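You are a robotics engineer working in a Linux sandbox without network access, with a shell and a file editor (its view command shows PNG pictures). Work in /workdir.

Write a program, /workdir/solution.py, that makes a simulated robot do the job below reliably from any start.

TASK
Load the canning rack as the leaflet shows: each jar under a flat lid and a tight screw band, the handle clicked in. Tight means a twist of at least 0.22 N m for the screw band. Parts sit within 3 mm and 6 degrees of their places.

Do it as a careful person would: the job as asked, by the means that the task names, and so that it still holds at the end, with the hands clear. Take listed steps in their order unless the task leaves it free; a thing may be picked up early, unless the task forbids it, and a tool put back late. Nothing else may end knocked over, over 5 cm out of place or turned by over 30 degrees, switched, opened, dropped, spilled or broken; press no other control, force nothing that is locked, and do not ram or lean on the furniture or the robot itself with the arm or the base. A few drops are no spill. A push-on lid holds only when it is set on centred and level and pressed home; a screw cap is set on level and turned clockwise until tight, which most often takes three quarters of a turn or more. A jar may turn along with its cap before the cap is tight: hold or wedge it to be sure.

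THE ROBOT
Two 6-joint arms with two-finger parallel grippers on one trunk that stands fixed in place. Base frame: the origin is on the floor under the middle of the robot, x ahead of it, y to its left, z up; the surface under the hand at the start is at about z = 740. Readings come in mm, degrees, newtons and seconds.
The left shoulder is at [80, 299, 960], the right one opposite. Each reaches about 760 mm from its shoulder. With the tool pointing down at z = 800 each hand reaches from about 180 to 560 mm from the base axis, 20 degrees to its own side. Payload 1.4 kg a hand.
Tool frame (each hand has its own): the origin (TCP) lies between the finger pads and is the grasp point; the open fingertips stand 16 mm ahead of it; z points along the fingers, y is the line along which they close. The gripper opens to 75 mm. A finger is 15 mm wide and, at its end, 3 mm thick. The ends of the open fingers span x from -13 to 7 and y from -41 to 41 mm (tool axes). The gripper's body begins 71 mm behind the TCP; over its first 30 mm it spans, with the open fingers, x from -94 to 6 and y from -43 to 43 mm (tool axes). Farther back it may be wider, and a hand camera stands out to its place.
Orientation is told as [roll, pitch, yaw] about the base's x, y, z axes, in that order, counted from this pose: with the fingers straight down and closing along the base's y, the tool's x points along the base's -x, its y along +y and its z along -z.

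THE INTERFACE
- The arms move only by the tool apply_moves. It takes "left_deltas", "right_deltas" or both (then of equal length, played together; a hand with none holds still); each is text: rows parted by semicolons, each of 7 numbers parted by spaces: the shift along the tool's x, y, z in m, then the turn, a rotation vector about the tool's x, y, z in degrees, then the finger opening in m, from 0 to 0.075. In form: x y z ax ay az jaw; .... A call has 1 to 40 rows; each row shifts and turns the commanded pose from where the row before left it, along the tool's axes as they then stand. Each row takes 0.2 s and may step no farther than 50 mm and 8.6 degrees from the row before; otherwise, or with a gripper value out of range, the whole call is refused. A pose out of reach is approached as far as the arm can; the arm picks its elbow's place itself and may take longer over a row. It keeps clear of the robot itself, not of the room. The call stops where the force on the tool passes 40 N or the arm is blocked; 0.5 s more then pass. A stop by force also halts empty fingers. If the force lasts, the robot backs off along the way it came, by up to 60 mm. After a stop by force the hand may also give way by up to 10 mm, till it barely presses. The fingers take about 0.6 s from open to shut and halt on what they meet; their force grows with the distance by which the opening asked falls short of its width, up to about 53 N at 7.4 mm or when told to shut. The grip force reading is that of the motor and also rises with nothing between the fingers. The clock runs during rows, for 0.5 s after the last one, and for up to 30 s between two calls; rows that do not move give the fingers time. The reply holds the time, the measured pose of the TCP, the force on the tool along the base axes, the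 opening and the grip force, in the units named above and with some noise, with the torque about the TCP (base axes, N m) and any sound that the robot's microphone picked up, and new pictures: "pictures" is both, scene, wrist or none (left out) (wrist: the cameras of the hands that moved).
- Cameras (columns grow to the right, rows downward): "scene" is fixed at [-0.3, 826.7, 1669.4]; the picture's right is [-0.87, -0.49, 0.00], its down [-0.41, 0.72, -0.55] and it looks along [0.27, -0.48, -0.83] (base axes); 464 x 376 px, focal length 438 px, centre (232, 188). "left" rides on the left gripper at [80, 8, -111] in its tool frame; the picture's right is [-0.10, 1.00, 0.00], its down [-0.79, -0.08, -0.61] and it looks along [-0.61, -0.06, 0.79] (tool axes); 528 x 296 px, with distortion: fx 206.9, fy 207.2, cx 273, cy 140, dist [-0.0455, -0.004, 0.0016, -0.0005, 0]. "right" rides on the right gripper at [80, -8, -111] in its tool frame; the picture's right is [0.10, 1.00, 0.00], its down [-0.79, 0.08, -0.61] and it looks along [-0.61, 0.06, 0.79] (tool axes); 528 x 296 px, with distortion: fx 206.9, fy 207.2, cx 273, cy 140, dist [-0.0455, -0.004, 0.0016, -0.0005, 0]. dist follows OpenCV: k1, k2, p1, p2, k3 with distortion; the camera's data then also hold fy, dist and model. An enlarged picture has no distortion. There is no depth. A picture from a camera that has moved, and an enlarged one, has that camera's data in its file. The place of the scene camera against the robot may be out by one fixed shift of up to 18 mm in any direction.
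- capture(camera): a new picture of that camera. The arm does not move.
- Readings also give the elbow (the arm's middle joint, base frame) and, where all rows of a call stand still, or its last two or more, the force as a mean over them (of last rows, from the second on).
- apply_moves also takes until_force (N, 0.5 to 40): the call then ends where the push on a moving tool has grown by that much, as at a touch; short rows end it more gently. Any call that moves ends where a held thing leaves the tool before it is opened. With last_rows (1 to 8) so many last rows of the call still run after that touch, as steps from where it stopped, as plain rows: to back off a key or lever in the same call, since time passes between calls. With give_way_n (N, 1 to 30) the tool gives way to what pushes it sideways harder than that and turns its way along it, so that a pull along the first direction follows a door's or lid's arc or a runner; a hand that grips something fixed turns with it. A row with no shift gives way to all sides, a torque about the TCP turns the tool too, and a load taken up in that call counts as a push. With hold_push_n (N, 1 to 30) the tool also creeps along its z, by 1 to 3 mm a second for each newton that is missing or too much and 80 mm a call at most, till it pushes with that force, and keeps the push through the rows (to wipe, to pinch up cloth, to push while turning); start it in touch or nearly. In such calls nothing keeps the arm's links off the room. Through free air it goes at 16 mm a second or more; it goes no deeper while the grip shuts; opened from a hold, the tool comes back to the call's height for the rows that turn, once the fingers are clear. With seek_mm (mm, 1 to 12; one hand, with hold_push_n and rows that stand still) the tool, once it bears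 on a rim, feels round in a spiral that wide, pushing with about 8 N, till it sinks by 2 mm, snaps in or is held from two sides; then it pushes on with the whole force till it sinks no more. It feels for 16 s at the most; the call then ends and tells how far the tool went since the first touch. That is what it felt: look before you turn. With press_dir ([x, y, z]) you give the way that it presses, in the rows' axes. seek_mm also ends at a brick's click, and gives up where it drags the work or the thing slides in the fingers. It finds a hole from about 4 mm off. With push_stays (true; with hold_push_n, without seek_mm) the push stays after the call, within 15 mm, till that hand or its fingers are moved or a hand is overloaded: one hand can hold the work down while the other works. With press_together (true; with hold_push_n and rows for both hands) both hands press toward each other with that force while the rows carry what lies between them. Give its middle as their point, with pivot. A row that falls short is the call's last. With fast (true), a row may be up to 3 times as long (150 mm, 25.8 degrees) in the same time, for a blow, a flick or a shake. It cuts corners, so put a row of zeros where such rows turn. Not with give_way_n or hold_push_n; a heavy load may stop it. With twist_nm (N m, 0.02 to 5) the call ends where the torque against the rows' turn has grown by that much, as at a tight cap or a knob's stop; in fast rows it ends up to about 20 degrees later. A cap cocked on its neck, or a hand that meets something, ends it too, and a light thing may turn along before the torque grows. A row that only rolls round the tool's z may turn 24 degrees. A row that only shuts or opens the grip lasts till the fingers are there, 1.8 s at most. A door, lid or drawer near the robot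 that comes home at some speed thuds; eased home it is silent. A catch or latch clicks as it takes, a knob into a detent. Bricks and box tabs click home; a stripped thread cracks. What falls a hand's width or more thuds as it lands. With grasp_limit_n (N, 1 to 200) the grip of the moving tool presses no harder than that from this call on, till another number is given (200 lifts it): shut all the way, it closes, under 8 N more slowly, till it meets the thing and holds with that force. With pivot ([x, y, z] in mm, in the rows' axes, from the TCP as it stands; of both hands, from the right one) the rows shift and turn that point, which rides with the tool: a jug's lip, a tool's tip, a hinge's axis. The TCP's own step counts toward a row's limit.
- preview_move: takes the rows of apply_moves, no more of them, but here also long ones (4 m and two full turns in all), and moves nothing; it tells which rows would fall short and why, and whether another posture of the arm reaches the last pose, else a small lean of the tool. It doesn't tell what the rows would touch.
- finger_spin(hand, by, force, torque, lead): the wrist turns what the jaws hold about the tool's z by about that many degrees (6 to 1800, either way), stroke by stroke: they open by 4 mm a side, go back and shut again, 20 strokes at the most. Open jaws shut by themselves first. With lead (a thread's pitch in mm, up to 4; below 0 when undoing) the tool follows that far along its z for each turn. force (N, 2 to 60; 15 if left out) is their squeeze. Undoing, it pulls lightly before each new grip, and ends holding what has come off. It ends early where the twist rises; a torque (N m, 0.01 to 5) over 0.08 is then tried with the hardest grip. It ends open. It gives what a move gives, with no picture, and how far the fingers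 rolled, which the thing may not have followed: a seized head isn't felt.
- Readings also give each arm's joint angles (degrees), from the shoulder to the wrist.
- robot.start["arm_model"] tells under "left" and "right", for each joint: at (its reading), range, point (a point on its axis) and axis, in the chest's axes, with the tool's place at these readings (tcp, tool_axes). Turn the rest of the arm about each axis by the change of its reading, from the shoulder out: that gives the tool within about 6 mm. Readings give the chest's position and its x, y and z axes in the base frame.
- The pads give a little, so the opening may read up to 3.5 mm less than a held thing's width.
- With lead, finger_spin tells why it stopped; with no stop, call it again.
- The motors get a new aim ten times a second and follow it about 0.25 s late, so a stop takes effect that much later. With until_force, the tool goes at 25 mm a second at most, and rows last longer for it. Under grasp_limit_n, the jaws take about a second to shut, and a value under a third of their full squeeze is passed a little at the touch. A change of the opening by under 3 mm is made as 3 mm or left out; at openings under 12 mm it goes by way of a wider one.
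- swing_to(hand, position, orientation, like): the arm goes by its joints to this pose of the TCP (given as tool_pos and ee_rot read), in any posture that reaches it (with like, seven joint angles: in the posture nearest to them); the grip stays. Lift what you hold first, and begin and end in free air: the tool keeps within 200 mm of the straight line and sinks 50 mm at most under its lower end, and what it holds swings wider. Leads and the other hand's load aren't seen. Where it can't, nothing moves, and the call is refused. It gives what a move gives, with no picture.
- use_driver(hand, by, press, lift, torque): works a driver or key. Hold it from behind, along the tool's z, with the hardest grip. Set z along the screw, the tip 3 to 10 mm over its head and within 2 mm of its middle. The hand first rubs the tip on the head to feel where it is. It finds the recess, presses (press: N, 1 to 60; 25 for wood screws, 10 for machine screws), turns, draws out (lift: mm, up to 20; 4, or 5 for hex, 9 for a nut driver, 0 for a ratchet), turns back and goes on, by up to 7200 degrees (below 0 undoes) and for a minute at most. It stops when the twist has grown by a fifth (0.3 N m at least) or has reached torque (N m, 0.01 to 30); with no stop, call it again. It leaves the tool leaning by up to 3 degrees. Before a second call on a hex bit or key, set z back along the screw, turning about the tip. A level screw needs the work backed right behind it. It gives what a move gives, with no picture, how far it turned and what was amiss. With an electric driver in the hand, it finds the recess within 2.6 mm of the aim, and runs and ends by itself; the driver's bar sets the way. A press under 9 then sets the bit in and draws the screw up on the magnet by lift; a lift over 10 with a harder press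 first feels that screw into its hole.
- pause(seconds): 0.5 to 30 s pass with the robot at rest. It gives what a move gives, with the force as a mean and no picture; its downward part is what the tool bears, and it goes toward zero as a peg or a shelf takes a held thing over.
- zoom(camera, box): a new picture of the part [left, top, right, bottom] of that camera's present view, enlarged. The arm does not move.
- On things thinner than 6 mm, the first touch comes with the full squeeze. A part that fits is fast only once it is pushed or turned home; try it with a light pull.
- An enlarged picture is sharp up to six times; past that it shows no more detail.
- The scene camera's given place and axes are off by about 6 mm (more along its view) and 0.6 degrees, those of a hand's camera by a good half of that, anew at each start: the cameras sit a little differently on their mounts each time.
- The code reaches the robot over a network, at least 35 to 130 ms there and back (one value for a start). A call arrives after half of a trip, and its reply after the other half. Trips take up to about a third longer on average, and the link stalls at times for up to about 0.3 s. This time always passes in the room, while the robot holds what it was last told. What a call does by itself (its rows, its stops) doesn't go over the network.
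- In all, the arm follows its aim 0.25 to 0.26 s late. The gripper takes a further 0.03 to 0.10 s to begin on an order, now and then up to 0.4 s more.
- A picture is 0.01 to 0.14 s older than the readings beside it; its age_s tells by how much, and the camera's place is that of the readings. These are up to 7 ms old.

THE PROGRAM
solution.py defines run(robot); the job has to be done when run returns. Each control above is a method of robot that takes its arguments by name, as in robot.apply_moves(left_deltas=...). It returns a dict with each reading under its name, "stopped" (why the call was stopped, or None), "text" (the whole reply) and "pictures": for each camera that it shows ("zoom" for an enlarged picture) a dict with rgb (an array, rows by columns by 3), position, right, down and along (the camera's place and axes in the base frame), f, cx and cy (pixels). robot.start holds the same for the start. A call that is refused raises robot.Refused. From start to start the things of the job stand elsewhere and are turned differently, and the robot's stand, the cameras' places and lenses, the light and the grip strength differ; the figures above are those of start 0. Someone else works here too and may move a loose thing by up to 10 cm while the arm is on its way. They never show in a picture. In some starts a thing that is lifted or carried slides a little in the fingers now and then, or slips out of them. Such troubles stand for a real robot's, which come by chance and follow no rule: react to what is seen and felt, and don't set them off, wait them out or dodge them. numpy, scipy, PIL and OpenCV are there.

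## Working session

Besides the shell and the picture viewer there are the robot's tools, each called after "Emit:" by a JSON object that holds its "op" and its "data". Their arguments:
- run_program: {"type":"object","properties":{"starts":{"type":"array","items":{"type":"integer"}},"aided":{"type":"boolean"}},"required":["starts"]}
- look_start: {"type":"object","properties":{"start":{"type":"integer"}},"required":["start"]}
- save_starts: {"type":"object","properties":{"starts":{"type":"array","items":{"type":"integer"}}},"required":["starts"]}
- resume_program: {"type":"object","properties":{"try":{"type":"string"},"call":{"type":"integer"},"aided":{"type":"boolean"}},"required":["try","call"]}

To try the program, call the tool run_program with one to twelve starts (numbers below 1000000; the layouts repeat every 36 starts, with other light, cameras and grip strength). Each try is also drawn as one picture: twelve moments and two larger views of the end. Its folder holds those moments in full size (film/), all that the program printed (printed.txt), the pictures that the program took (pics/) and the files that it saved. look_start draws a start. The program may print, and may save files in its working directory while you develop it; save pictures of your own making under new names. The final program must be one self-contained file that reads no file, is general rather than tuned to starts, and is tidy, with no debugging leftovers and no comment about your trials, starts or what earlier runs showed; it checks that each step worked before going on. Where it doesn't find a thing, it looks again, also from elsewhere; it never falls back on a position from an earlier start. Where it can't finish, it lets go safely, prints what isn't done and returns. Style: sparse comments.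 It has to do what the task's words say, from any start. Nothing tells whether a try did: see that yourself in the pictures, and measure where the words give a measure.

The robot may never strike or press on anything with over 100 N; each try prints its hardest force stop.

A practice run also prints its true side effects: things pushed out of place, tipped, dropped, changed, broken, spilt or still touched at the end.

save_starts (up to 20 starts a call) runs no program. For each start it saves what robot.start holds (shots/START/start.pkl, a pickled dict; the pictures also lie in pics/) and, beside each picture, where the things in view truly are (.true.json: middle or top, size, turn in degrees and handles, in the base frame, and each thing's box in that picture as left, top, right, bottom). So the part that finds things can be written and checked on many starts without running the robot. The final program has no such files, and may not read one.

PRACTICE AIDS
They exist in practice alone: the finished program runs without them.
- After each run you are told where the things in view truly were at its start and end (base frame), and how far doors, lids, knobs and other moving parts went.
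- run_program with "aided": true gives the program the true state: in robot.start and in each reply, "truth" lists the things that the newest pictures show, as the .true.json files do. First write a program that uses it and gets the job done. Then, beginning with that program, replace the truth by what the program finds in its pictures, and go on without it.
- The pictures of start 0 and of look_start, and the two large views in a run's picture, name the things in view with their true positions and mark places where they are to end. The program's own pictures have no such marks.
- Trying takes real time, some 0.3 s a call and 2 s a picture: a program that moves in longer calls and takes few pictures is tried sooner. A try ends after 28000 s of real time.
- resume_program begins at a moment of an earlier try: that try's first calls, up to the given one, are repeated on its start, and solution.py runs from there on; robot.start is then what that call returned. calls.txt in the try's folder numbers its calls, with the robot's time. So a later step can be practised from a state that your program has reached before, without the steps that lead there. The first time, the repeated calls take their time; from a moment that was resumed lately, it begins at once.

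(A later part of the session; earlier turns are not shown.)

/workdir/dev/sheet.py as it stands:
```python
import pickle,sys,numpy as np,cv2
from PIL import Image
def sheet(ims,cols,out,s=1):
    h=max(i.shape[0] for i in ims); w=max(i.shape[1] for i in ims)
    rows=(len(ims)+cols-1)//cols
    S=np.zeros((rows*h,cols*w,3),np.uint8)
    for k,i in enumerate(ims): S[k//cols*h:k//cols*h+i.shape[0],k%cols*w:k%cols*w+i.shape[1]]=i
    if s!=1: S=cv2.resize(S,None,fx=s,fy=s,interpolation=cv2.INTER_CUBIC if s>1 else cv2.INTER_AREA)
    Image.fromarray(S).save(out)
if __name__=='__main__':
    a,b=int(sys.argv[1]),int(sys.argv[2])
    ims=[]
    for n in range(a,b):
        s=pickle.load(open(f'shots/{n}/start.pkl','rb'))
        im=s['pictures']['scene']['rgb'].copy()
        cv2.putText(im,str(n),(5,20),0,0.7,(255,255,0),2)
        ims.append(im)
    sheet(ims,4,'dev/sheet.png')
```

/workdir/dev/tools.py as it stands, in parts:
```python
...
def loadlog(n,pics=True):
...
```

Emit:
{"op": "run_program", "data": {"starts": [0,2,12,13], "aided": true}}

```text
start 0: the program ran to its end; ended at 1169 s after 812 calls; force stops 0; side effects: none; picture: runs/024_start0/film.png
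truly, at the start (base frame, mm): canning rack middle [404.0, 290.0, 759.0], turned -88.0 degrees; filled jelly jar middle [262.0, 701.0, 787.0], turned 49.0 degrees; flat jar lid middle [268.0, 80.0, 770.0], turned 180.0 degrees; filled jelly jar middle [273.0, 593.0, 787.0], turned -125.0 degrees; flat jar lid middle [268.0, -10.0, 770.0], turned 180.0 degrees; filled jelly jar middle [295.0, 499.0, 787.0], turned -10.0 degrees; flat jar lid middle [268.0, -100.0, 770.0], turned 180.0 degrees; filled jelly jar middle [403.0, 739.0, 787.0], turned 65.0 degrees; flat jar lid middle [352.0, 80.0, 770.0], turned 180.0 degrees; filled jelly jar middle [418.0, 625.0, 787.0], turned -91.0 degrees; flat jar lid middle [352.0, -10.0, 770.0], turned 180.0 degrees; filled jelly jar middle [380.0, 511.0, 787.0], turned 75.0 degrees; flat jar lid middle [352.0, -100.0, 770.0], turned 180.0 degrees; screw band middle [436.0, 80.0, 757.0], turned -180.0 degrees; screw band middle [357.0, 28.0, 757.0], turned 122.0 degrees; screw band middle [393.0, -95.0, 757.0], turned -131.0 degrees
truly, at the end (base frame, mm): canning rack middle [403.0, 290.0, 759.0], turned -88.0 degrees; filled jelly jar middle [407.0, 207.0, 784.0], turned -93.0 degrees; flat jar lid middle [330.0, 328.0, 821.0], turned 147.0 degrees; filled jelly jar middle [333.0, 246.0, 784.0], turned 81.0 degrees; flat jar lid middle [401.0, 373.0, 821.0], turned 180.0 degrees; filled jelly jar middle [330.0, 329.0, 784.0], turned -128.0 degrees; flat jar lid middle [475.0, 334.0, 821.0], turned -173.0 degrees; filled jelly jar middle [477.0, 252.0, 784.0], turned -57.0 degrees; flat jar lid middle [333.0, 245.0, 821.0], turned 131.0 degrees; filled jelly jar middle [475.0, 334.0, 784.0], turned 173.0 degrees; flat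 jar lid middle [407.0, 207.0, 821.0], turned 171.0 degrees; filled jelly jar middle [401.0, 373.0, 784.0], turned -17.0 degrees; flat jar lid middle [477.0, 252.0, 821.0], turned 118.0 degrees; screw band middle [475.0, 334.0, 818.0], turned 146.0 degrees; screw band middle [407.0, 207.0, 818.0], turned 94.0 degrees; screw band middle [401.0, 373.0, 818.0], turned -165.0 degrees

start 2: the program ran to its end; ended at 3133 s after 2365 calls; force stops 0; side effects: none; picture: runs/024_start2/film.png
truly, at the start (base frame, mm): canning rack middle [579.0, 256.0, 759.0], turned 96.0 degrees; filled jelly jar middle [380.0, 559.0, 787.0], turned -67.0 degrees; flat jar lid middle [368.0, 30.0, 770.0], turned 180.0 degrees; filled jelly jar middle [509.0, 549.0, 787.0], turned -74.0 degrees; flat jar lid middle [368.0, -60.0, 770.0], turned 180.0 degrees; filled jelly jar middle [383.0, 461.0, 787.0], turned -80.0 degrees; flat jar lid middle [368.0, -150.0, 770.0], turned 180.0 degrees; filled jelly jar middle [559.0, 662.0, 787.0], turned -119.0 degrees; flat jar lid middle [452.0, 30.0, 770.0], turned 180.0 degrees; filled jelly jar middle [454.0, 639.0, 787.0], turned 2.0 degrees; flat jar lid middle [452.0, -60.0, 770.0], turned 180.0 degrees; filled jelly jar middle [520.0, 446.0, 787.0], turned -121.0 degrees; flat jar lid middle [452.0, -150.0, 770.0], turned 180.0 degrees; screw band middle [412.0, 36.0, 757.0], turned 41.0 degrees; screw band middle [516.0, -29.0, 757.0], turned -95.0 degrees; screw band middle [407.0, -143.0, 757.0], turned 140.0 degrees
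truly, at the end (base frame, mm): canning rack middle [579.0, 256.0, 759.0], turned 96.0 degrees; filled jelly jar middle [512.0, 204.0, 784.0], turned -117.0 degrees; flat jar lid middle [512.0, 204.0, 821.0], turned 179.0 degrees; filled jelly jar middle [590.0, 171.0, 784.0], turned -116.0 degrees; flat jar lid middle [571.0, 339.0, 821.0], turned -126.0 degrees; filled jelly jar middle [503.0, 289.0, 784.0], turned -108.0 degrees; flat jar lid middle [503.0, 289.0, 821.0], turned -170.0 degrees; filled jelly jar middle [655.0, 223.0, 784.0], turned -160.0 degrees; flat jar lid middle [590.0, 172.0, 821.0], turned -175.0 degrees; filled jelly jar middle [650.0, 306.0, 784.0], turned -38.0 degrees; flat jar lid middle [649.0, 306.0, 821.0], turned -137.0 degrees; filled jelly jar middle [570.0, 339.0, 784.0], turned 164.0 degrees; flat jar lid middle [702.0, 166.0, 752.0], turned -95.0 degrees; screw band middle [412.0, 36.0, 757.0], turned 41.0 degrees; screw band middle [516.0, -29.0, 757.0], turned -95.0 degrees; screw band middle [407.0, -143.0, 757.0], turned 140.0 degrees
Not done, as no lid could be brought within reach. Still left: 1 lids to set on, 6 bands to screw tight, the handle to click in.

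start 12: the program ran to its end; ended at 1275 s after 849 calls; force stops 0; side effects: none; picture: runs/024_start12/film.png
truly, at the start (base frame, mm): canning rack middle [470.0, 189.0, 759.0], turned -168.0 degrees; filled jelly jar middle [394.0, 623.0, 787.0], turned -178.0 degrees; flat jar lid middle [368.0, -20.0, 770.0], turned 180.0 degrees; filled jelly jar middle [393.0, 499.0, 787.0], turned -127.0 degrees; flat jar lid middle [368.0, -110.0, 770.0], turned 180.0 degrees; filled jelly jar middle [398.0, 410.0, 787.0], turned -77.0 degrees; flat jar lid middle [368.0, -200.0, 770.0], turned 180.0 degrees; filled jelly jar middle [487.0, 595.0, 787.0], turned -27.0 degrees; flat jar lid middle [452.0, -20.0, 770.0], turned 180.0 degrees; filled jelly jar middle [520.0, 507.0, 787.0], turned 93.0 degrees; flat jar lid middle [452.0, -110.0, 770.0], turned 180.0 degrees; filled jelly jar middle [498.0, 416.0, 787.0], turned 73.0 degrees; flat jar lid middle [452.0, -200.0, 770.0], turned 180.0 degrees; screw band middle [509.0, -7.0, 757.0], turned 106.0 degrees; screw band middle [612.0, -3.0, 757.0], turned 76.0 degrees; screw band middle [517.0, -169.0, 757.0], turned 175.0 degrees
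truly, at the end (base frame, mm): canning rack middle [470.0, 189.0, 759.0], turned -168.0 degrees; filled jelly jar middle [497.0, 269.0, 784.0], turned 88.0 degrees; flat jar lid middle [389.0, 172.0, 821.0], turned 135.0 degrees; filled jelly jar middle [413.0, 250.0, 784.0], turned 130.0 degrees; flat jar lid middle [445.0, 110.0, 821.0], turned 136.0 degrees; filled jelly jar middle [388.0, 172.0, 784.0], turned 175.0 degrees; flat jar lid middle [527.0, 128.0, 821.0], turned 155.0 degrees; filled jelly jar middle [553.0, 206.0, 784.0], turned -126.0 degrees; flat jar lid middle [413.0, 250.0, 821.0], turned 129.0 degrees; filled jelly jar middle [527.0, 128.0, 784.0], turned -16.0 degrees; flat jar lid middle [497.0, 270.0, 821.0], turned 175.0 degrees; filled jelly jar middle [445.0, 110.0, 784.0], turned -41.0 degrees; flat jar lid middle [553.0, 206.0, 821.0], turned 136.0 degrees; screw band middle [497.0, 269.0, 818.0], turned 69.0 degrees; screw band middle [527.0, 128.0, 818.0], turned -3.0 degrees; screw band middle [553.0, 206.0, 818.0], turned 120.0 degrees

start 13: the program ran to its end; ended at 971 s after 694 calls; force stops 0; side effects: rack band is still touched; picture: runs/024_start13/film.png
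truly, at the start (base frame, mm): canning rack middle [343.0, 194.0, 759.0], turned 165.0 degrees; filled jelly jar middle [261.0, 614.0, 787.0], turned -80.0 degrees; flat jar lid middle [268.0, -20.0, 770.0], turned 180.0 degrees; filled jelly jar middle [263.0, 503.0, 787.0], turned 156.0 degrees; flat jar lid middle [268.0, -110.0, 770.0], turned 180.0 degrees; filled jelly jar middle [306.0, 413.0, 787.0], turned -78.0 degrees; flat jar lid middle [268.0, -200.0, 770.0], turned 180.0 degrees; filled jelly jar middle [369.0, 593.0, 787.0], turned 128.0 degrees; flat jar lid middle [352.0, -20.0, 770.0], turned 180.0 degrees; filled jelly jar middle [403.0, 507.0, 787.0], turned 22.0 degrees; flat jar lid middle [352.0, -110.0, 770.0], turned 180.0 degrees; filled jelly jar middle [406.0, 417.0, 787.0], turned 72.0 degrees; flat jar lid middle [352.0, -200.0, 770.0], turned 180.0 degrees; screw band middle [276.0, -154.0, 757.0], turned 117.0 degrees; screw band middle [411.0, -132.0, 757.0], turned -26.0 degrees; screw band middle [401.0, -18.0, 757.0], turned 12.0 degrees
truly, at the end (base frame, mm): canning rack middle [343.0, 194.0, 759.0], turned 165.0 degrees; filled jelly jar middle [403.0, 256.0, 784.0], turned 123.0 degrees; flat jar lid middle [321.0, 275.0, 821.0], turned 167.0 degrees; filled jelly jar middle [321.0, 275.0, 784.0], turned 41.0 degrees; flat jar lid middle [403.0, 256.0, 821.0], turned 142.0 degrees; flat jar lid middle [262.0, 215.0, 821.0], turned -71.0 degrees; filled jelly jar middle [423.0, 172.0, 784.0], turned -6.0 degrees; flat jar lid middle [284.0, 135.0, 821.0], turned 77.0 degrees; filled jelly jar middle [364.0, 114.0, 784.0], turned -127.0 degrees; flat jar lid middle [364.0, 113.0, 821.0], turned 114.0 degrees; filled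 jelly jar middle [284.0, 136.0, 784.0], turned -68.0 degrees; flat jar lid middle [423.0, 173.0, 821.0], turned 148.0 degrees; screw band middle [403.0, 256.0, 818.0], turned 74.0 degrees; screw band middle [364.0, 114.0, 818.0], turned -97.0 degrees; screw band middle [284.0, 136.0, 818.0], turned -78.0 degrees; screw band middle [123.0, -32.0, 147.0], turned 133.0 degrees
Not done, as no room to put the band down. Still left: 1 bands to screw tight, the handle to click in.
```

```bash
cd /workdir; for s in 0 2 12 13; do echo "#### $s"; grep -E "TROUBLE|review|!!|lid off|pinch|lid at|  depth|lifted|tight |end " runs/024_start$s/notes.txt | cut -c1-190 | head -60; done
```

```text
#### 0
179 279s lid at 5.32 [0.4 -0.1 1.9] 86.30
182 282s lid off [0.92 -0.24 -1.15] 0.68 (481 250 821 -178 0) (480 250 784 6 0)
198 307s lid at 5.09 [0.11 0.24 -0.04] 87.60
201 310s lid off [1.20 0.04 -0.39] 0.54 (478 335 821 -113 0) (477 335 784 -129 0)
217 335s lid at 5.72 [-0.44 -0.01 -0.37] 105.10
220 338s lid off [1.36 0.66 -0.42] 1.60 (409 206 821 -104 0) (409 206 784 -15 0)
230 355s lid at 4.63 [0.72 0.07 1.20] 107.29
233 358s lid off [1.01 1.12 -0.28] 0.34 (403 376 821 -112 0) (402 376 784 53 0)
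250 382s lid at 7.91 [0.52 -0.81 0.76] 127.63
253 385s lid off [-0.58 -1.30 -0.45] 1.59 (332 243 821 -139 0) (332 244 784 169 0)
263 400s lid at 6.44 [-0.29 0.57 0.05] 128.26
266 404s lid off [-0.25 -0.51 0.05] 1.69 (330 329 821 -128 0) (329 329 784 -44 0)
287 434s   depth 5.72 0.43 (jar (477 250 784 6 0) band (436 80 757 180 0) rel 174.00 rack (404 290 759 -88 0))
329 496s tight ([-3.5 1.6 -1.0] 0.21) (jar (477 252 784 -57 0) band (436 80 757 180 0) rel -123.00 rack (404 290 759 -88 0))
347 521s   depth 6.25 0.74 (jar (475 334 784 -128 1) band (474 334 823 -147 1) rel -19.00 rack (404 290 759 -88 0))
390 586s tight ([-1.5 -0.8 -1.9] 1.03) (jar (475 334 784 173 0) band (475 334 818 146 0) rel -27.00 rack (404 290 759 -88 0))
410 614s   depth 5.39 0.87 (jar (405 207 784 -15 0) band (405 207 824 -180 1) rel -165.00 rack (403 290 759 -88 0))
461 683s tight ([-1.5 0.5 -1.7] 0.64) (jar (407 207 784 -93 0) band (407 207 818 93 0) rel -174.00 rack (403 290 759 -88 0))
484 715s   depth 6.40 0.24 (jar (400 374 784 55 0) band (400 374 823 -85 0) rel -140.00 rack (403 290 759 -88 0))
535 790s tight ([-0.9 -2.4 -1.4] 0.83) (jar (401 373 784 -17 0) band (401 373 818 -165 0) rel -148.00 rack (403 290 759 -88 0))
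567 838s   depth 0.44 1.22 (jar (333 245 784 168 0) band (407 207 818 94 0) rel -74.00 rack (403 290 759 -88 0))
570 841s   lifted [4.4 0.3 0.9] (jar (333 245 784 168 0) band (407 207 818 94 0) rel -74.00 rack (403 290 759 -88 0))
583 855s   depth 0.15 0.64 (jar (333 246 784 166 0) band (407 207 818 94 0) rel -72.00 rack (403 290 759 -88 0))
586 858s   lifted [4.4 0.3 0.9] (jar (333 246 784 166 0) band (407 207 818 94 0) rel -72.00 rack (403 290 759 -88 0))
597 870s   depth -0.15 3.54 (jar (333 246 784 165 0) band (407 207 818 94 0) rel -71.00 rack (403 290 759 -88 0))
600 872s   lifted [4.4 0.3 0.9] (jar (333 246 784 165 0) band (407 207 818 94 0) rel -71.00 rack (403 290 759 -88 0))
611 885s   depth 0.60 3.75 (jar (333 245 784 164 0) band (407 207 818 94 0) rel -70.00 rack (403 290 759 -88 0))
614 887s   lifted [4.3 0.3 0.9] (jar (333 245 784 164 0) band (407 207 818 94 0) rel -70.00 rack (403 290 759 -88 0))
626 900s   depth 6.19 0.10 (jar (331 244 784 163 1) band (407 207 818 94 0) rel -69.00 rack (403 290 759 -88 0))
681 973s tight ([-0.36 0.36 -0.90] 0.10) (jar (333 246 784 81 0) band (407 207 818 94 0) rel 13.00 rack (403 290 759 -88 0))
730 1058s   depth 6.39 1.98 (jar (327 329 785 -44 1) band (401 373 818 -165 0) rel -121.00 rack (403 290 759 -88 0))
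789 1135s tight ([0.0 -1.4 -2.6] 1.40) (jar (330 329 784 -128 0) band (401 373 818 -165 0) rel -37.00 rack (403 290 759 -88 0))
808 !! apply_moves None ['heard: snap']
812 1169s end (5 5 5 5 5 5) True
#### 2
176 277s lid at 7.59 [-0.24 -0.64 0.52] 51.88
179 280s lid off [0.21 -0.38 0.62] 0.72 (658 222 821 -138 0) (659 222 784 -163 0)
194 303s lid at 6.99 [-0.18 -0.31 -0.01] 48.23
197 306s lid off [-0.32 -0.39 -1.24] 0.33 (649 306 821 -137 0) (650 306 784 -38 0)
209 323s lid at 6.23 [0.22 0.42 0.04] 48.15
212 326s lid off [1.14 -0.90 -0.17] 0.92 (590 172 821 -175 0) (590 171 784 -116 0)
226 348s lid at 6.20 [0.78 0.11 0.17] 54.63
229 351s lid off [0.2 -1.8 -0.3] 0.80 (571 339 821 -126 0) (570 339 784 164 0)
244 372s lid at 6.48 [0.41 -0.74 1.49] 74.69
247 375s lid off [0.8 -2.8 0.1] 1.15 (512 204 821 179 0) (512 204 784 -117 0)
263 400s lid at 6.24 [0.37 -0.23 0.06] 114.40
266 402s lid off [-0.43 -1.04 -1.10] 0.57 (503 289 821 -170 0) (503 289 784 -108 0)
287 429s   depth -0.47 1.24 (jar (659 220 784 -164 0) band (516 -29 757 -95 0) rel 69.00 rack (579 256 759 96 0))
290 432s   lifted [4.4 0.3 1.0] (jar (659 220 784 -163 0) band (516 -29 757 -95 0) rel 68.00 rack (579 256 759 96 0))
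302 444s   depth 3.90 0.78 (jar (659 220 784 -164 0) band (516 -29 757 -95 0) rel 69.00 rack (579 256 759 96 0))
304 !! apply_moves None ["left hand out of reach, approached as far as the arm can: row 1 (row 1: the arm can't take that pose from this posture; short by 0.0 mm and 3.0 degrees)"]
316 466s review 5 4 (1 1 1)
316 466s TROUBLE the band does not show on its jar
574 795s TROUBLE no lid could be brought within reach
766 1058s TROUBLE no lid could be brought within reach
1082 1459s TROUBLE no lid could be brought within reach
1372 1841s TROUBLE no lid could be brought within reach
1724 2289s TROUBLE no lid could be brought within reach
2020 2687s TROUBLE no lid could be brought within reach
2362 3127s TROUBLE no lid could be brought within reach
2365 3133s end (3 3 3 3 3 1) False
#### 12
164 247s TROUBLE the jar does not go into its ring
219 314s TROUBLE the jar does not go into its ring
232 !! apply_moves stopped in row 5 (left hand): the held thing left the tool; the commanded pose is now the measured one ['stopped in row 5 (left hand): the held thing left the tool; the co
233 335s TROUBLE the left arm stopped: stopped in row 5 (left hand): the held thing left the tool; the commanded pose is now the measured one
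318 462s lid at 6.77 [1.03 -1.31 0.78] 96.73
321 465s lid off [-0.49 -0.95 1.11] 0.47 (554 206 821 -169 0) (555 206 784 -72 0)
339 493s lid at 7.72 [-0.47 -0.39 -0.51] 94.26
342 496s lid off [-0.57 -0.39 1.13] 0.35 (529 125 821 -143 0) (529 125 784 48 0)
356 517s lid at 6.55 [-0.40 -0.40 -0.91] 107.51
359 520s lid off [0.84 -0.66 1.07] 0.49 (498 269 821 -137 0) (498 269 784 133 0)
370 538s lid at 5.17 [-0.35 0.15 -0.87] 87.55
373 541s lid off [-0.28 -0.81 1.44] 1.91 (445 107 821 -151 0) (446 107 784 30 0)
385 559s lid at 7.29 [0.56 -0.43 0.88] 109.98
388 562s lid off [1.43 -0.71 0.46] 0.72 (415 251 821 -164 0) (415 251 784 -166 0)
401 582s lid at 8.00 [0.47 0.39 0.80] 105.21
404 585s lid off [0.80 -1.15 0.87] 1.65 (389 170 821 -156 0) (389 170 784 -117 0)
422 611s   depth 6.62 0.67 (jar (551 208 784 -73 0) band (551 208 823 180 0) rel -107.00 rack (470 189 759 -168 0))
461 674s tight ([-2.0 0.2 0.9] 0.32) (jar (553 206 784 -126 0) band (553 206 818 120 0) rel -114.00 rack (470 189 759 -168 0))
478 697s   depth 5.51 3.23 (jar (525 127 785 50 3) band (523 127 824 69 3) rel 19.00 rack (470 189 759 -168 0))
521 763s tight ([-3.0 2.6 0.4] 0.27) (jar (527 128 784 -16 0) band (527 128 818 -3 0) rel 13.00 rack (470 189 759 -168 0))
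538 786s   depth 6.00 1.69 (jar (494 270 784 133 1) band (493 271 824 122 1) rel -11.00 rack (470 189 759 -168 0))
575 846s tight ([-0.61 0.54 0.76] 0.25) (jar (497 269 784 88 0) band (497 269 818 69 0) rel -19.00 rack (470 189 759 -168 0))
610 904s   depth 5.72 2.82 (jar (442 109 785 27 2) band (527 128 818 -3 0) rel -30.00 rack (470 189 759 -168 0))
660 977s tight ([-1.4 2.1 0.1] 0.47) (jar (445 110 784 -41 0) band (527 128 818 -3 0) rel 38.00 rack (470 189 759 -168 0))
694 1037s   depth 7.51 0.58 (jar (410 252 784 -168 0) band (497 269 818 69 0) rel -123.00 rack (470 189 759 -168 0))
741 1105s tight ([-0.82 0.17 0.17] 0.15) (jar (413 250 784 130 0) band (497 269 818 69 0) rel -61.00 rack (470 189 759 -168 0))
776 1163s   depth 6.86 0.66 (jar (386 171 784 -118 0) band (527 128 818 -3 0) rel 115.00 rack (470 189 759 -168 0))
822 1232s tight ([-0.2 3.2 -0.0] 0.29) (jar (388 172 784 175 0) band (527 128 818 -3 0) rel -178.00 rack (470 189 759 -168 0))
845 !! apply_moves None ['heard: snap']
849 1275s end (5 5 5 5 5 5) True
#### 13
165 249s lid at 7.86 [0.29 0.22 0.57] 120.72
168 252s lid off [-0.42 0.54 -0.30] 0.31 (425 169 821 -140 0) (425 170 784 66 0)
184 274s lid at 8.50 [0.81 -0.29 0.76] 110.80
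187 277s lid off [0.9 2.8 -0.4] 0.63 (366 112 821 -160 0) (367 112 784 -41 0)
198 294s lid at 4.48 [0.69 0.28 0.02] 106.76
201 297s lid off [2.5 4.2 -0.3] 0.68 (406 254 821 -125 0) (406 254 784 -146 0)
214 315s lid at 4.68 [-0.14 -0.64 0.60] 126.47
217 318s lid off [0.10 0.64 0.21] 0.64 (284 133 821 160 0) (284 132 784 17 0)
229 335s lid at 4.30 [0.98 -0.32 0.61] 127.69
232 338s lid off [1.9 1.9 -0.9] 1.02 (323 275 821 -129 0) (323 275 784 105 0)
247 361s lid at 7.27 [1.2 -0.2 1.6] 145.66
250 364s lid off [0.96 0.79 0.28] 1.91 (262 215 821 -71 0) (262 215 784 -140 0)
268 389s   depth 5.28 2.45 (jar (424 173 785 64 2) band (401 -18 757 12 0) rel -52.00 rack (343 194 759 165 0))
315 454s tight ([-2.8 4.0 -1.2] 0.63) (jar (423 172 784 -6 0) band (401 -18 757 12 0) rel 18.00 rack (343 194 759 165 0))
338 486s   depth 5.64 3.80 (jar (363 113 785 -44 3) band (361 114 824 -7 3) rel 37.00 rack (343 194 759 165 0))
394 556s tight ([-1.6 3.5 -2.4] 1.11) (jar (364 114 784 -127 0) band (364 114 818 -97 0) rel 30.00 rack (343 194 759 165 0))
413 582s   depth 4.08 3.94 (jar (401 255 785 -146 3) band (399 255 824 173 3) rel -41.00 rack (343 194 759 165 0))
472 654s tight ([-0.6 5.4 -2.0] 1.36) (jar (403 256 784 123 0) band (403 256 818 74 0) rel -49.00 rack (343 194 759 165 0))
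488 675s   depth 5.56 4.02 (jar (281 136 785 18 4) band (279 137 824 16 4) rel -2.00 rack (343 194 759 165 0))
545 746s tight ([-0.1 3.7 -1.3] 0.31) (jar (284 136 784 -68 0) band (284 136 818 -78 0) rel -10.00 rack (343 194 759 165 0))
578 803s   depth 5.26 2.21 (jar (319 275 785 105 1) band (403 256 818 74 0) rel -31.00 rack (343 194 759 165 0))
623 866s tight ([-0.3 1.7 -1.7] 1.50) (jar (321 275 784 41 0) band (403 256 818 74 0) rel 33.00 rack (343 194 759 165 0))
676 946s TROUBLE no room to put the band down
678 949s TROUBLE no room to put the band down
680 951s TROUBLE no room to put the band down
682 954s TROUBLE no room to put the band down
684 956s TROUBLE no room to put the band down
686 958s TROUBLE no room to put the band down
688 961s TROUBLE no room to put the band down
690 964s TROUBLE no room to put the band down
692 966s TROUBLE in <lambda> no room to put the band down
693 !! apply_moves None ['heard: thud']
694 !! apply_moves None ['heard: thud']
694 971s end (5 5 3 5 5 5) False
```

View /workdir/runs/024_start0/film.png

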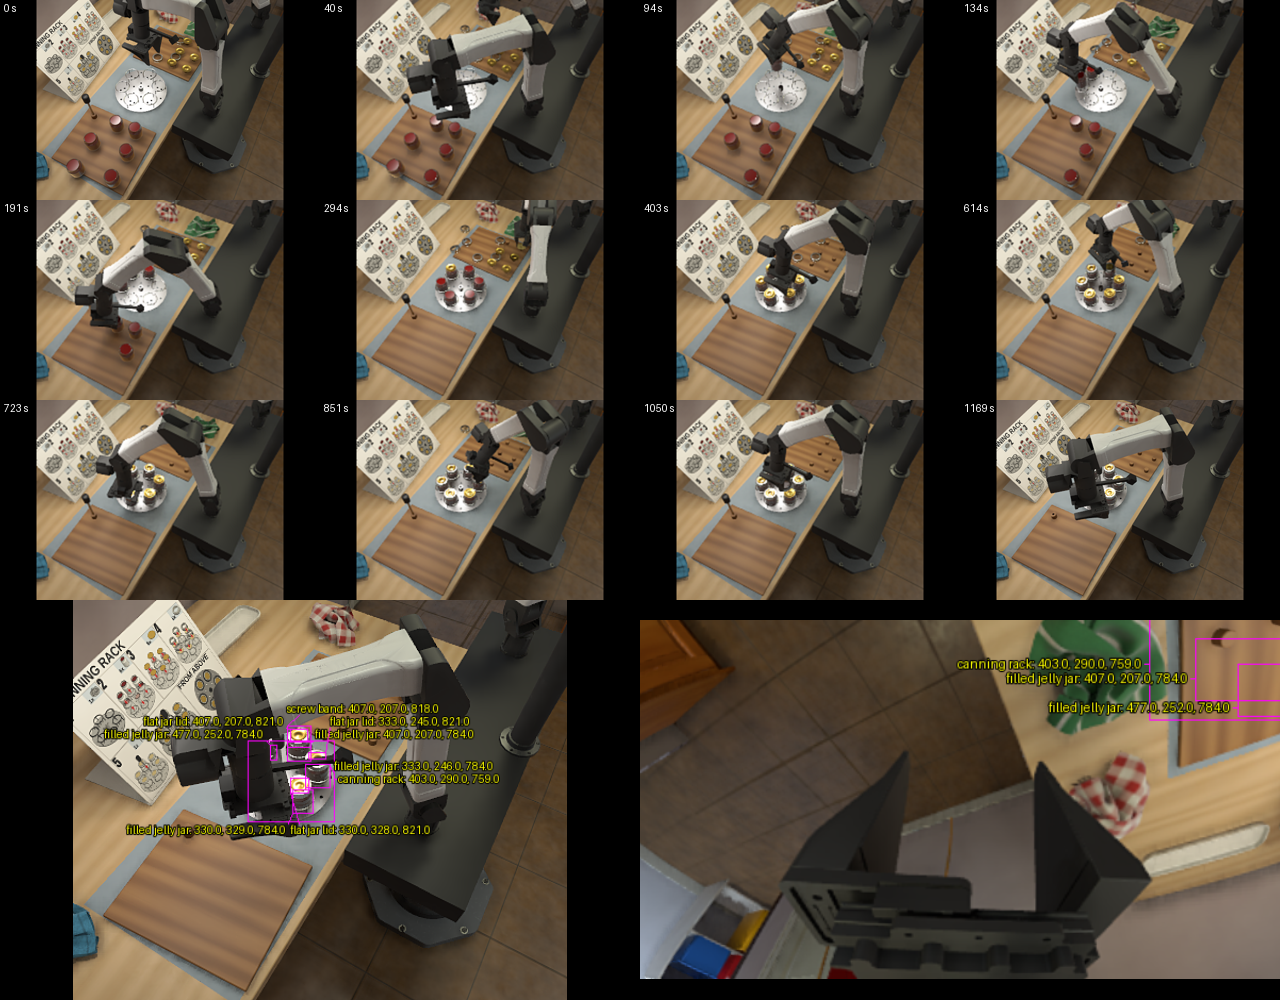

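```bash
cd /workdir/dev; python3 - <<'EOF'
from tools import *
import time,collections
for s in (0,2,12,13):
    L=loadlog((24,s),False); w=np.array([e[3].get('wall',0) for e in L]); c=np.array([e[3].get('cpu',0) for e in L])
    print(s,time.strftime('%H:%M:%S',time.gmtime(w[0])),time.strftime('%H:%M:%S',time.gmtime(w[-1])),'min',(w[-1]-w[0])/60,'cpu',c[-1]-c[0])
    T=collections.defaultdict(list)
    for i in range(1,len(L)): T[L[i][1]].append(w[i]-w[i-1]-(c[i]-c[i-1]))
    print({k:(len(v),round(np.mean(v),2),round(sum(v)/60,1)) for k,v in T.items()})
    k=np.array([e[3].get('clock',np.nan) for e in L]); 
    for a,b in ((0,170),(170,270),(270,min(800,len(L)-1))): print('   ',a,b,round((w[b]-w[a])/60,1),'min', np.nanmax(k[:b+1])-np.nanmax(k[:a+1]),'s')
EOF
cd ..; sed -n '/== 5 (3 3 3 3 3 3)/,/^330 /p' runs/024_start2/notes.txt | cut -c1-200 | head -70
```

```text
0 02:04:00 02:56:41 min 52.69434984525045 cpu 26.121831978
{'swing_to': (2, np.float64(1.13), np.float64(0.0)), 'apply_moves': (579, np.float64(4.87), np.float64(47.0)), 'zoom': (203, np.float64(1.34), np.float64(4.5)), 'capture': (28, np.float64(1.39), np.float64(0.6))}
    0 170 8.7 min 265.5 s
    170 270 4.9 min 146.5 s
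    270 800 38.3 min 738.3 s
2 02:04:00 03:47:06 min 103.09990042448044 cpu 227.570406143
{'swing_to': (3, np.float64(1.25), np.float64(0.1)), 'apply_moves': (1040, np.float64(4.34), np.float64(75.3)), 'zoom': (799, np.float64(1.05), np.float64(14.0)), 'capture': (523, np.float64(1.14), np.float64(10.0))}
    0 170 8.8 min 268.2 s
    170 270 4.7 min 140.2 s
    270 800 22.7 min 706.0000000000001 s
12 02:03:59 02:57:26 min 53.453353496392566 cpu 22.075791536999997
{'swing_to': (3, np.float64(1.0), np.float64(0.1)), 'apply_moves': (639, np.float64(4.54), np.float64(48.4)), 'zoom': (192, np.float64(1.35), np.float64(4.3)), 'capture': (15, np.float64(1.47), np.float64(0.4))}
    0 170 8.7 min 252.3 s
    170 270 4.8 min 141.59999999999997 s
    270 800 36.8 min 820.1999999999999 s
13 02:04:00 02:47:06 min 43.10392850240071 cpu 23.239892149
{'swing_to': (2, np.float64(1.04), np.float64(0.0)), 'apply_moves': (491, np.float64(4.74), np.float64(38.8)), 'zoom': (176, np.float64(1.14), np.float64(3.4)), 'capture': (25, np.float64(1.32), np.float64(0.6))}
    0 170 8.6 min 255.9 s
    170 270 5.1 min 135.29999999999998 s
    270 694 29.4 min 579.8 s
266 402s == 5 (3 3 3 3 3 3)
266 402s travel 1 26.03 24
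   identify band [617.3 28.1 765.4] [-5.1 -3.2 4.4] share 0.94/0.5 lean [-0.44 -0.36 0.00]
268 406s pick left band [617.3 28.1 765.4] (31.65 -25.54 41)
272 411s at [-0.29 -1.49 1.17] 65.74
273 412s width 52.80
274 414s travel 1 33.12 24
276 417s hold [-2.1 0.0 8.8] [-2.7 -0.1 9.5] 0.97 [-0.62 -0.18 -0.00]
   identify lid [657.2 218.6 823.8] [0.29 -0.26 0.44] share 1.00/0.5 lean [-0.19 -0.64 0.00]
276 417s target lid [0.29 -0.26 0.44] 0.67 (658 222 821 -138 0)
282 425s hook 90.00 40.71 [0.2 -1.8 0.9] 68.69
283 426s   drawn [-2.4 -4.9 2.6]
284 428s   level [-4.0 -7.6 0.5]
285 429s   wiggled [-4.8 -7.5 0.2]
286 429s hold [-2.7 -0.1 9.5] [-2.4 -0.0 8.9] 0.95 [-0.57 -1.10 -0.00]
287 429s   depth -0.47 1.24 (jar (659 220 784 -164 0) band (516 -29 757 -95 0) rel 69.00 rack (579 256 759 96 0))
290 432s   lifted [4.4 0.3 1.0] (jar (659 220 784 -163 0) band (516 -29 757 -95 0) rel 68.00 rack (579 256 759 96 0))
290 432s travel 1 25.69 18.80
292 433s hold [-2.4 -0.0 8.9] [-2.8 -0.1 9.5] 0.96 [-0.51 -0.62 0.00]
   identify lid [661.9 215.5 825.2] [5.0 -3.4 1.9] share 0.94/0.5 lean [-4.1 -5.4 0.0]
292 433s target lid [5.0 -3.4 1.9] 6.76 (663 217 822 -139 6)
298 441s hook 90.00 41.40 [-0.06 0.60 -0.84] 68.03
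299 443s   drawn [1.09 -0.54 -0.35]
300 444s   level [-3.0 -3.9 -4.2]
301 444s hold [-2.8 -0.1 9.5] [-2.4 -0.0 8.8] 0.93 [-0.16 -0.76 0.00]
302 444s   depth 3.90 0.78 (jar (659 220 784 -164 0) band (516 -29 757 -95 0) rel 69.00 rack (579 256 759 96 0))
304 !! apply_moves None ["left hand out of reach, approached as far as the arm can: row 1 (row 1: the arm can't take that pose from this posture; short by 0.0 mm and 3.0 degrees)"]
305 447s strokes 41 100.00
   identify band [664.3 212.8 834.9] [0.00 0.00 0.00] share 0.00/0.85 lean [0.00 0.00 0.00]
308 451s travel 1 48.04 24
310 455s track 6 [0.85 0.30 0.16] 746.22
310 455s travel 1 62.50 24
   identify band [649.5 220.4 823.6] [-8.3 1.0 -4.6] share 0.36/0.85 lean [-8.5 -3.1 0.4]
   identify lid [652.1 226.2 820.2] [-5.8 6.9 -2.3] share 0.50/0.85 lean [7.0 15.8 0.3]
   identify jar [651.9 221.6 820.7] [-5.9 2.2 0.4] share 0.88/0.5 lean [-0.00 -0.00 0.00]
312 458s travel 1 55.89 24
   identify band [647.3 210.3 830.3] [-10.5 -9.1 2.1] share 0.37/0.85 lean [-6.8 -13.0 0.1]
   identify lid [650.8 209.6 824.8] [-7.0 -9.8 2.4] share 0.50/0.85 lean [-13.1 9.5 -1.3]
   identify jar [655.5 222.5 818.9] [-2.3 3.2 -1.3] share 0.86/0.5 lean [-0.00 0.00 0.00]
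314 461s travel 1 56.15 24
   identify band [651.5 225.1 824.4] [-6.4 5.8 -3.8] share 0.38/0.85 lean [-4.0 -4.7 0.0]
   identify lid [656.1 214.4 818.6] [-1.7 -4.9 -3.9] share 0.46/0.85 lean [-3.5 5.8 0.0]
   identify jar [653.3 222.8 820.6] [-4.5 3.4 0.4] share 0.98/0.5 lean [-0.00 -0.00 0.00]
316 466s review 5 4 (1 1 1)
316 466s TROUBLE the band does not show on its jar
318 469s == 5 (3 3 3 3 3 1)
318 469s travel 1 96.05 24
320 472s scan ()
320 472s travel 1 148.36 24
322 475s scan ()
322 475s travel 1 151.53 24
324 477s scan ()
324 477s travel 1 97.40 24
326 481s scan ((lid [714.1 342.3 772.0] 0.46))
326 481s travel 1 30.16 24
   identify lid [706.6 348.2 773.7] [-7.5 5.8 1.7] share 0.28/0.85 lean [5.0 18.6 0.7]
328 484s travel 1 32.43 24
330 489s scan ()
```

```bash
cd /workdir; awk '$1>=623' runs/024_start13/notes.txt | cut -c1-260 | head -90
```

```text
   identify jar [370.6 593.1 827.7] [-0.9 -2.6 3.7] share 0.99/0.5 lean [0.00 -0.00 0.00]
   identify jar [427.1 171.5 819.6] [0.93 0.57 -1.32] share 1.00/0.5 lean [0.00 0.00 0.00]
   identify jar [404.6 507.4 826.4] [-1.7 -1.6 2.4] share 1.00/0.5 lean [0.00 -0.00 0.00]
   identify jar [367.1 112.3 819.6] [1.21 1.25 -0.93] share 0.96/0.5 lean [0.00 0.00 0.00]
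   identify jar [263.6 615.2 828.6] [-0.9 -4.1 4.6] share 1.00/0.5 lean [0.00 0.00 0.00]
   identify jar [406.2 252.8 820.0] [0.98 -0.32 -1.04] share 1.00/0.5 lean [0.00 0.00 0.00]
   identify jar [406.8 418.2 825.4] [-2.9 1.0 1.4] share 1.00/0.5 lean [0.00 -0.00 0.00]
   identify jar [283.4 132.5 821.2] [0.18 0.65 1.15] share 0.74/0.5 lean [-0.00 0.00 0.00]
   identify jar [263.9 504.3 827.2] [-0.6 -1.2 3.2] share 1.00/0.5 lean [0.00 -0.00 0.00]
   identify jar [323.6 274.7 820.3] [-0.02 0.20 -0.29] share 1.00/0.5 lean [0.00 -0.00 0.00]
   identify jar [306.1 415.9 825.8] [-2.0 2.1 1.8] share 0.89/0.5 lean [0.00 -0.00 0.00]
   identify jar [261.5 215.1 820.9] [-0.5 1.6 0.2] share 0.69/0.5 lean [-0.00 0.00 0.00]
   identify lid [351.9 -201.7 772.4] [-0.28 -0.98 0.44] share 1.00/0.5 lean [1.34 1.05 0.00]
   identify jar [427.4 173.0 820.6] [1.6 4.7 -0.0] share 0.90/0.5 lean [-0.00 -0.00 0.00]
   identify lid [425.4 168.8 822.6] [-0.42 0.54 -0.30] share 1.00/0.5 lean [-0.09 -0.30 0.00]
   identify lid [351.8 -111.2 772.7] [-1.46 -1.21 0.67] share 0.99/0.5 lean [1.03 1.28 0.00]
   identify jar [367.3 111.4 819.4] [2.0 2.8 -1.3] share 0.95/0.5 lean [0.00 0.00 0.00]
   identify lid [366.2 111.4 822.4] [0.9 2.8 -0.4] share 0.97/0.5 lean [-0.52 0.36 0.00]
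   identify lid [266.4 -111.6 773.6] [-0.4 -3.4 1.6] share 0.91/0.5 lean [1.3 1.6 0.0]
   identify jar [407.0 254.0 819.7] [2.5 3.4 -0.9] share 0.98/0.5 lean [-0.00 0.00 0.00]
   identify lid [406.9 254.8 822.5] [2.5 4.2 -0.3] share 0.97/0.5 lean [0.58 -0.35 0.00]
   identify lid [350.6 -21.9 772.1] [-1.0 -3.4 0.1] share 0.95/0.5 lean [-0.56 -0.14 0.00]
   identify jar [283.5 131.7 821.1] [0.14 0.48 0.42] share 0.90/0.5 lean [0.00 -0.00 0.00]
   identify lid [283.4 131.9 823.1] [0.10 0.64 0.21] share 1.00/0.5 lean [0.24 0.60 0.00]
   identify lid [266.1 -22.2 773.2] [-3.0 -2.0 1.2] share 0.90/0.5 lean [1.3 2.0 0.0]
   identify jar [324.4 274.8 819.6] [1.9 1.6 -1.0] share 1.00/0.5 lean [0.00 0.00 0.00]
   identify lid [324.4 275.1 822.0] [1.9 1.9 -0.9] share 1.00/0.5 lean [0.29 -0.97 0.00]
   identify lid [265.2 -202.2 772.9] [-1.12 0.42 0.87] share 0.94/0.5 lean [1.6 1.2 0.0]
   identify jar [261.1 213.1 821.3] [-0.89 -0.44 0.68] share 0.81/0.5 lean [-0.00 -0.00 0.00]
   identify lid [262.9 214.3 823.1] [0.96 0.79 0.28] share 1.00/0.5 lean [-1.24 1.45 0.00]
   identify band [485.4 -200.2 763.5] [-3.4 -1.1 2.5] share 1.00/0.5 lean [-0.33 0.03 0.00]
   identify lid [426.5 169.8 823.4] [0.6 1.5 0.6] share 0.97/0.5 lean [-0.05 -0.47 0.00]
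   identify band [424.6 173.2 829.8] [0.1 -2.1 -1.8] share 0.92/0.5 lean [0.12 0.13 0.00]
   identify band [424.6 173.1 827.1] [-0.02 -0.11 -0.31] share 0.91/0.5 lean [0.44 0.15 0.00]
   identify band [424.6 172.9 824.9] [0.05 -0.18 -0.80] share 0.93/0.5 lean [0.30 0.21 0.00]
   identify band [423.1 172.3 824.5] [-1.5 -0.6 -0.4] share 0.90/0.5 lean [-0.53 -0.34 0.00]
   identify band [574.4 -42.6 759.9] [-0.70 0.48 -1.09] share 1.00/0.5 lean [-0.2 14.4 0.0]
   identify band [556.8 -42.1 768.4] [-17.6 0.5 8.5] share 0.42/0.5 lean [3.4 15.9 0.7]
   identify band [408.4 -134.7 763.4] [-4.5 -3.2 2.4] share 1.00/0.5 lean [-0.51 0.01 0.00]
   identify lid [365.7 110.7 823.3] [0.4 2.1 0.5] share 1.00/0.5 lean [-0.0 1.6 0.0]
   identify band [363.2 111.9 829.7] [3.1 -2.0 -1.8] share 0.90/0.5 lean [-0.14 -0.25 0.00]
   identify band [364.4 112.3 826.7] [1.13 0.40 -0.57] share 0.93/0.5 lean [-0.03 -0.13 0.00]
   identify band [365.0 113.0 824.5] [0.63 0.66 -1.18] share 0.93/0.5 lean [0.09 -0.20 0.00]
   identify band [363.7 112.2 823.3] [-1.30 -0.78 -1.21] share 0.90/0.5 lean [-0.66 -0.89 0.00]
   identify band [274.1 -155.6 763.8] [-1.9 -1.0 2.8] share 1.00/0.5 lean [-0.61 0.05 0.00]
   identify lid [407.4 254.9 821.8] [3.0 4.4 -1.1] share 0.99/0.5 lean [0.11 -0.18 0.00]
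   identify band [402.4 254.9 830.0] [3.0 -1.0 -1.5] share 0.94/0.5 lean [0.30 -0.21 0.00]
   identify band [402.5 255.1 827.7] [0.12 0.14 0.05] share 0.96/0.5 lean [0.42 -0.27 0.00]
   identify band [403.1 256.3 825.0] [0.55 1.26 -0.62] share 0.98/0.5 lean [0.60 -0.16 0.00]
   identify band [403.9 256.0 823.7] [0.83 -0.33 -1.34] share 0.94/0.5 lean [-0.78 -1.11 0.00]
   identify band [398.4 -20.8 763.1] [-3.8 -2.3 2.1] share 0.98/0.5 lean [-0.47 -0.27 0.00]
   identify lid [283.1 131.5 823.0] [-0.26 0.21 0.13] share 0.97/0.5 lean [1.37 -0.46 0.00]
   identify band [281.9 135.0 829.7] [3.7 -2.1 -1.6] share 0.91/0.5 lean [-0.21 -0.27 0.00]
   identify band [281.9 135.6 827.0] [0.00 0.53 -0.29] share 0.90/0.5 lean [-0.04 -0.21 0.00]
   identify band [284.1 135.9 824.1] [2.2 0.4 -1.6] share 0.94/0.5 lean [0.11 -0.47 0.00]
   identify band [283.3 134.9 824.4] [-0.81 -0.99 0.32] share 0.87/0.5 lean [0.16 -0.26 0.00]
   identify band [573.7 -171.1 761.6] [2.9 4.8 0.6] share 1.00/0.5 lean [0.5 16.0 1.1]
   identify band [573.7 -171.9 761.1] [0.04 -0.72 -0.49] share 1.00/0.5 lean [0.5 16.1 1.1]
   identify band [307.8 -64.7 763.6] [-0.9 2.0 -0.4] share 0.98/0.5 lean [-0.61 -0.10 0.00]
   identify lid [324.5 274.4 822.5] [2.0 1.2 -0.4] share 1.01/0.5 lean [0.9 1.9 0.0]
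   identify band [320.4 276.0 830.4] [1.7 0.4 -0.6] share 0.96/0.5 lean [0.46 -0.14 0.00]
   identify band [320.2 277.2 827.7] [-0.14 1.18 -0.34] share 0.96/0.5 lean [0.42 -0.18 0.00]
   identify band [321.4 279.4 825.5] [1.2 2.2 -0.2] share 0.97/0.5 lean [0.41 -0.11 0.00]
   identify band [322.2 274.9 824.0] [0.8 -4.5 -1.4] share 0.86/0.5 lean [-0.01 -1.50 0.00]
623 866s tight ([-0.3 1.7 -1.7] 1.50) (jar (321 275 784 41 0) band (403 256 818 74 0) rel 33.00 rack (343 194 759 165 0))
623 866s == 2 (5 5 3 5 5 5)
623 866s travel 1 30.61 24
625 869s scan ((band [576.7 -40.8 761.0] 0.46))
625 869s travel 1 26.03 24
   identify band [576.5 -39.9 759.2] [-0.2 0.9 -1.8] share 1.00/0.5 lean [-0.3 14.4 -1.0]
627 873s travel 1 16.50 13.15
   identify band [574.9 -48.2 758.5] [-1.5 -8.2 -0.7] share 0.42/0.5 lean [2.2 14.2 0.7]
629 876s travel 1 46.34 24
631 880s scan ((band [577.0 -40.1 761.0] 0.63))
631 880s travel 1 115.42 24
633 883s scan ((band [577.0 -40.1 761.0] 0.43))
633 883s travel 1 97.59 24
635 885s scan ((band [577.0 -40.1 761.0] 0.43))
635 885s travel 1 97.95 24
637 888s scan ((band [573.2 -41.2 761.0] 0.46))
637 888s travel 1 26.03 24
   identify band [575.2 -41.3 759.4] [2.0 -0.1 -1.6] share 1.00/0.5 lean [0.0 14.5 0.0]
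639 892s travel 1 17.83 14.82
   identify band [554.0 -36.0 768.9] [-21.2 5.3 9.4] share 0.42/0.5 lean [-1.0 16.7 -1.1]
641 895s travel 1 47.68 24
643 898s scan ((band [576.6 -40.5 761.0] 0.73))
643 898s travel 1 26.03 24
   identify band [576.6 -39.5 759.7] [-0.00 0.98 -1.32] share 1.00/0.5 lean [-0.2 14.4 0.0]
645 901s travel 1 19.24 16.63
   identify band [574.8 -48.0 758.4] [-1.8 -8.5 -1.3] share 0.42/0.5 lean [2.3 14.2 0.7]
```

```bash
cd /workdir; sed -n '/^645 901s/,$p' runs/024_start13/notes.txt | cut -c1-220 | head -60; cd dev; cat pl.py; cat sq.py
```

```text
645 901s travel 1 19.24 16.63
   identify band [574.8 -48.0 758.4] [-1.8 -8.5 -1.3] share 0.42/0.5 lean [2.3 14.2 0.7]
647 904s travel 1 47.88 24
649 908s scan ((band [572.9 -40.2 761.0] 0.59))
649 908s travel 1 118.50 24
651 911s scan ((band [572.9 -40.2 761.0] 0.39))
651 911s travel 1 97.59 24
653 913s scan ((band [572.9 -40.2 761.0] 0.39))
653 913s travel 1 95.28 24
655 916s scan ((band [574.2 -40.7 761.0] 0.44))
655 916s travel 1 97.40 24
657 920s scan ((band [575.7 -41.3 761.0] 0.47))
657 920s travel 1 26.03 24
   identify band [575.2 -41.2 759.8] [-0.57 0.06 -1.15] share 0.99/0.5 lean [-0.1 14.4 0.0]
659 923s travel 1 18.98 16.29
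   identify band [592.6 -43.3 754.0] [17.4 -2.1 -5.8] share 0.49/0.5 lean [0.3 19.4 0.0]
661 925s travel 1 43.69 24
663 930s scan ((band [576.1 -41.3 761.0] 0.72))
663 930s travel 1 26.03 24
   identify band [576.5 -39.3 759.4] [0.4 2.0 -1.6] share 1.00/0.5 lean [-0.1 14.6 0.0]
665 932s travel 1 17.96 15.11
   identify band [575.4 -41.1 759.2] [-1.1 -1.8 -0.2] share 0.93/0.5 lean [-0.2 14.6 -1.0]
667 935s pick left band [575.4 -41.1 759.2] (44.09 -3.30 44)
674 944s at [-0.56 -1.00 0.89] 61.67
675 945s width 53.80
676 946s TROUBLE no room to put the band down
678 949s == 2 (5 5 3 5 5 5)
678 949s TROUBLE no room to put the band down
680 951s == 2 (5 5 3 5 5 5)
680 951s TROUBLE no room to put the band down
682 954s == 2 (5 5 3 5 5 5)
682 954s TROUBLE no room to put the band down
684 956s == 2 (5 5 3 5 5 5)
684 956s TROUBLE no room to put the band down
686 958s == 2 (5 5 3 5 5 5)
686 958s TROUBLE no room to put the band down
688 961s == 2 (5 5 3 5 5 5)
688 961s TROUBLE no room to put the band down
690 964s == 2 (5 5 3 5 5 5)
690 964s TROUBLE no room to put the band down
692 966s TROUBLE in <lambda> no room to put the band down
693 !! apply_moves None ['heard: thud']
693 967s travel 1 144.17 24
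694 !! apply_moves None ['heard: thud']
694 971s end (5 5 3 5 5 5) False
from tools import *
# pl.py run[:start] cols scale [from to] : wrist/zoom pictures of a log, labelled with call numbers
a=sys.argv[1].split(':'); L=loadlog((int(a[0]),int(a[1])) if len(a)>1 else int(a[0]))
sel=sys.argv[4:]
def want(n):
    if not sel: return True
    for s in sel:
        if '-' in s:
            x,y=s.split('-')
            if int(x)<=n<=int(y): return True
        elif int(s)==n: return True
ims=[]
for n,name,kw,r in L[1:]:
    for c,p in r['pictures'].items():
        if (c!='scene' or sel) and want(n):
            im=rgb(p)['rgb'].copy(); cv2.putText(im,str(n),(4,16),0,.55,(0,255,255),2); ims.append(im)
show(ims[:30],int(sys.argv[2]),float(sys.argv[3]))
from tools import *
exec(open('m_geo.py').read())
def sequence(run,s,a0,b0,hand='left'):
    L=loadlog((run,s),False); side=SIDE[hand]
    p,a=pose_of(L[0][3],hand)
    for n,name,kw,r in L[1:]:
        if name=='swing_to' and kw['hand']==hand: p=np.array(kw['position']); a=Rotation.from_euler('xyz',kw['orientation'],degrees=True).as_matrix()@DOWN
        if name=='apply_moves' and hand+'_deltas' in kw:
            for row in kw[hand+'_deltas'].split(';'):
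                v=np.array(row.split(),float); p=p+a@v[:3]*1000; a=a@rot(v[3:6])
            P,A=pose_of(r,hand); q=inverse(side,P,A); qc=inverse(side,p,a)
            if a0<=n<=b0: print(n,len(kw[hand+'_deltas'].split(';')),P,'q',q,'lead',qc-q,np.array(r.get(hand+'_mean force',r[hand+'_force'])).round(0))
        elif a0<=n<=b0: print(n,name,[(t['name'][-4:],t['centre'],t['tilt']) for t in r.get('truth',[]) if t['centre'][2]>780 and flat(np.array(t['centre'])-P)<60])
if __name__=='__main__': sequence(*map(int,sys.argv[1:5]),*sys.argv[5:])
```

```bash
cd /workdir/dev; python3 pl.py 24:13 3 1.0 625 627 629 631 639 659 665 667; cp sheet.png s1.png; python3 pl.py 24:2 3 1.0 276 286 289 292 301 307 310 312; grep -n "put down\|pick left band\|pick right" ../runs/024_start13/notes.txt
```

```text
195:252 369s pick left band [485.4 -200.2 763.5] (44.89 -49.34 44)
241:323 468s pick left band [408.4 -134.7 763.4] (17.99 -50.73 25)
284:396 560s pick left band [274.1 -155.6 763.8] (5.00 -64.59 15)
330:474 658s pick left band [398.4 -20.8 763.1] (0.00 -42.95 10)
377:550 757s pick right band [573.7 -171.9 761.1] (12.76 -0.92 20)
381:559 772s put down band [308.5 -66.7 764.0] [0.2 0.1 -2.1]
385:564 785s pick left band [307.8 -64.7 763.6] (1.30 -55.85 10)
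466:667 935s pick left band [575.4 -41.1 759.2] (44.09 -3.30 44)
```

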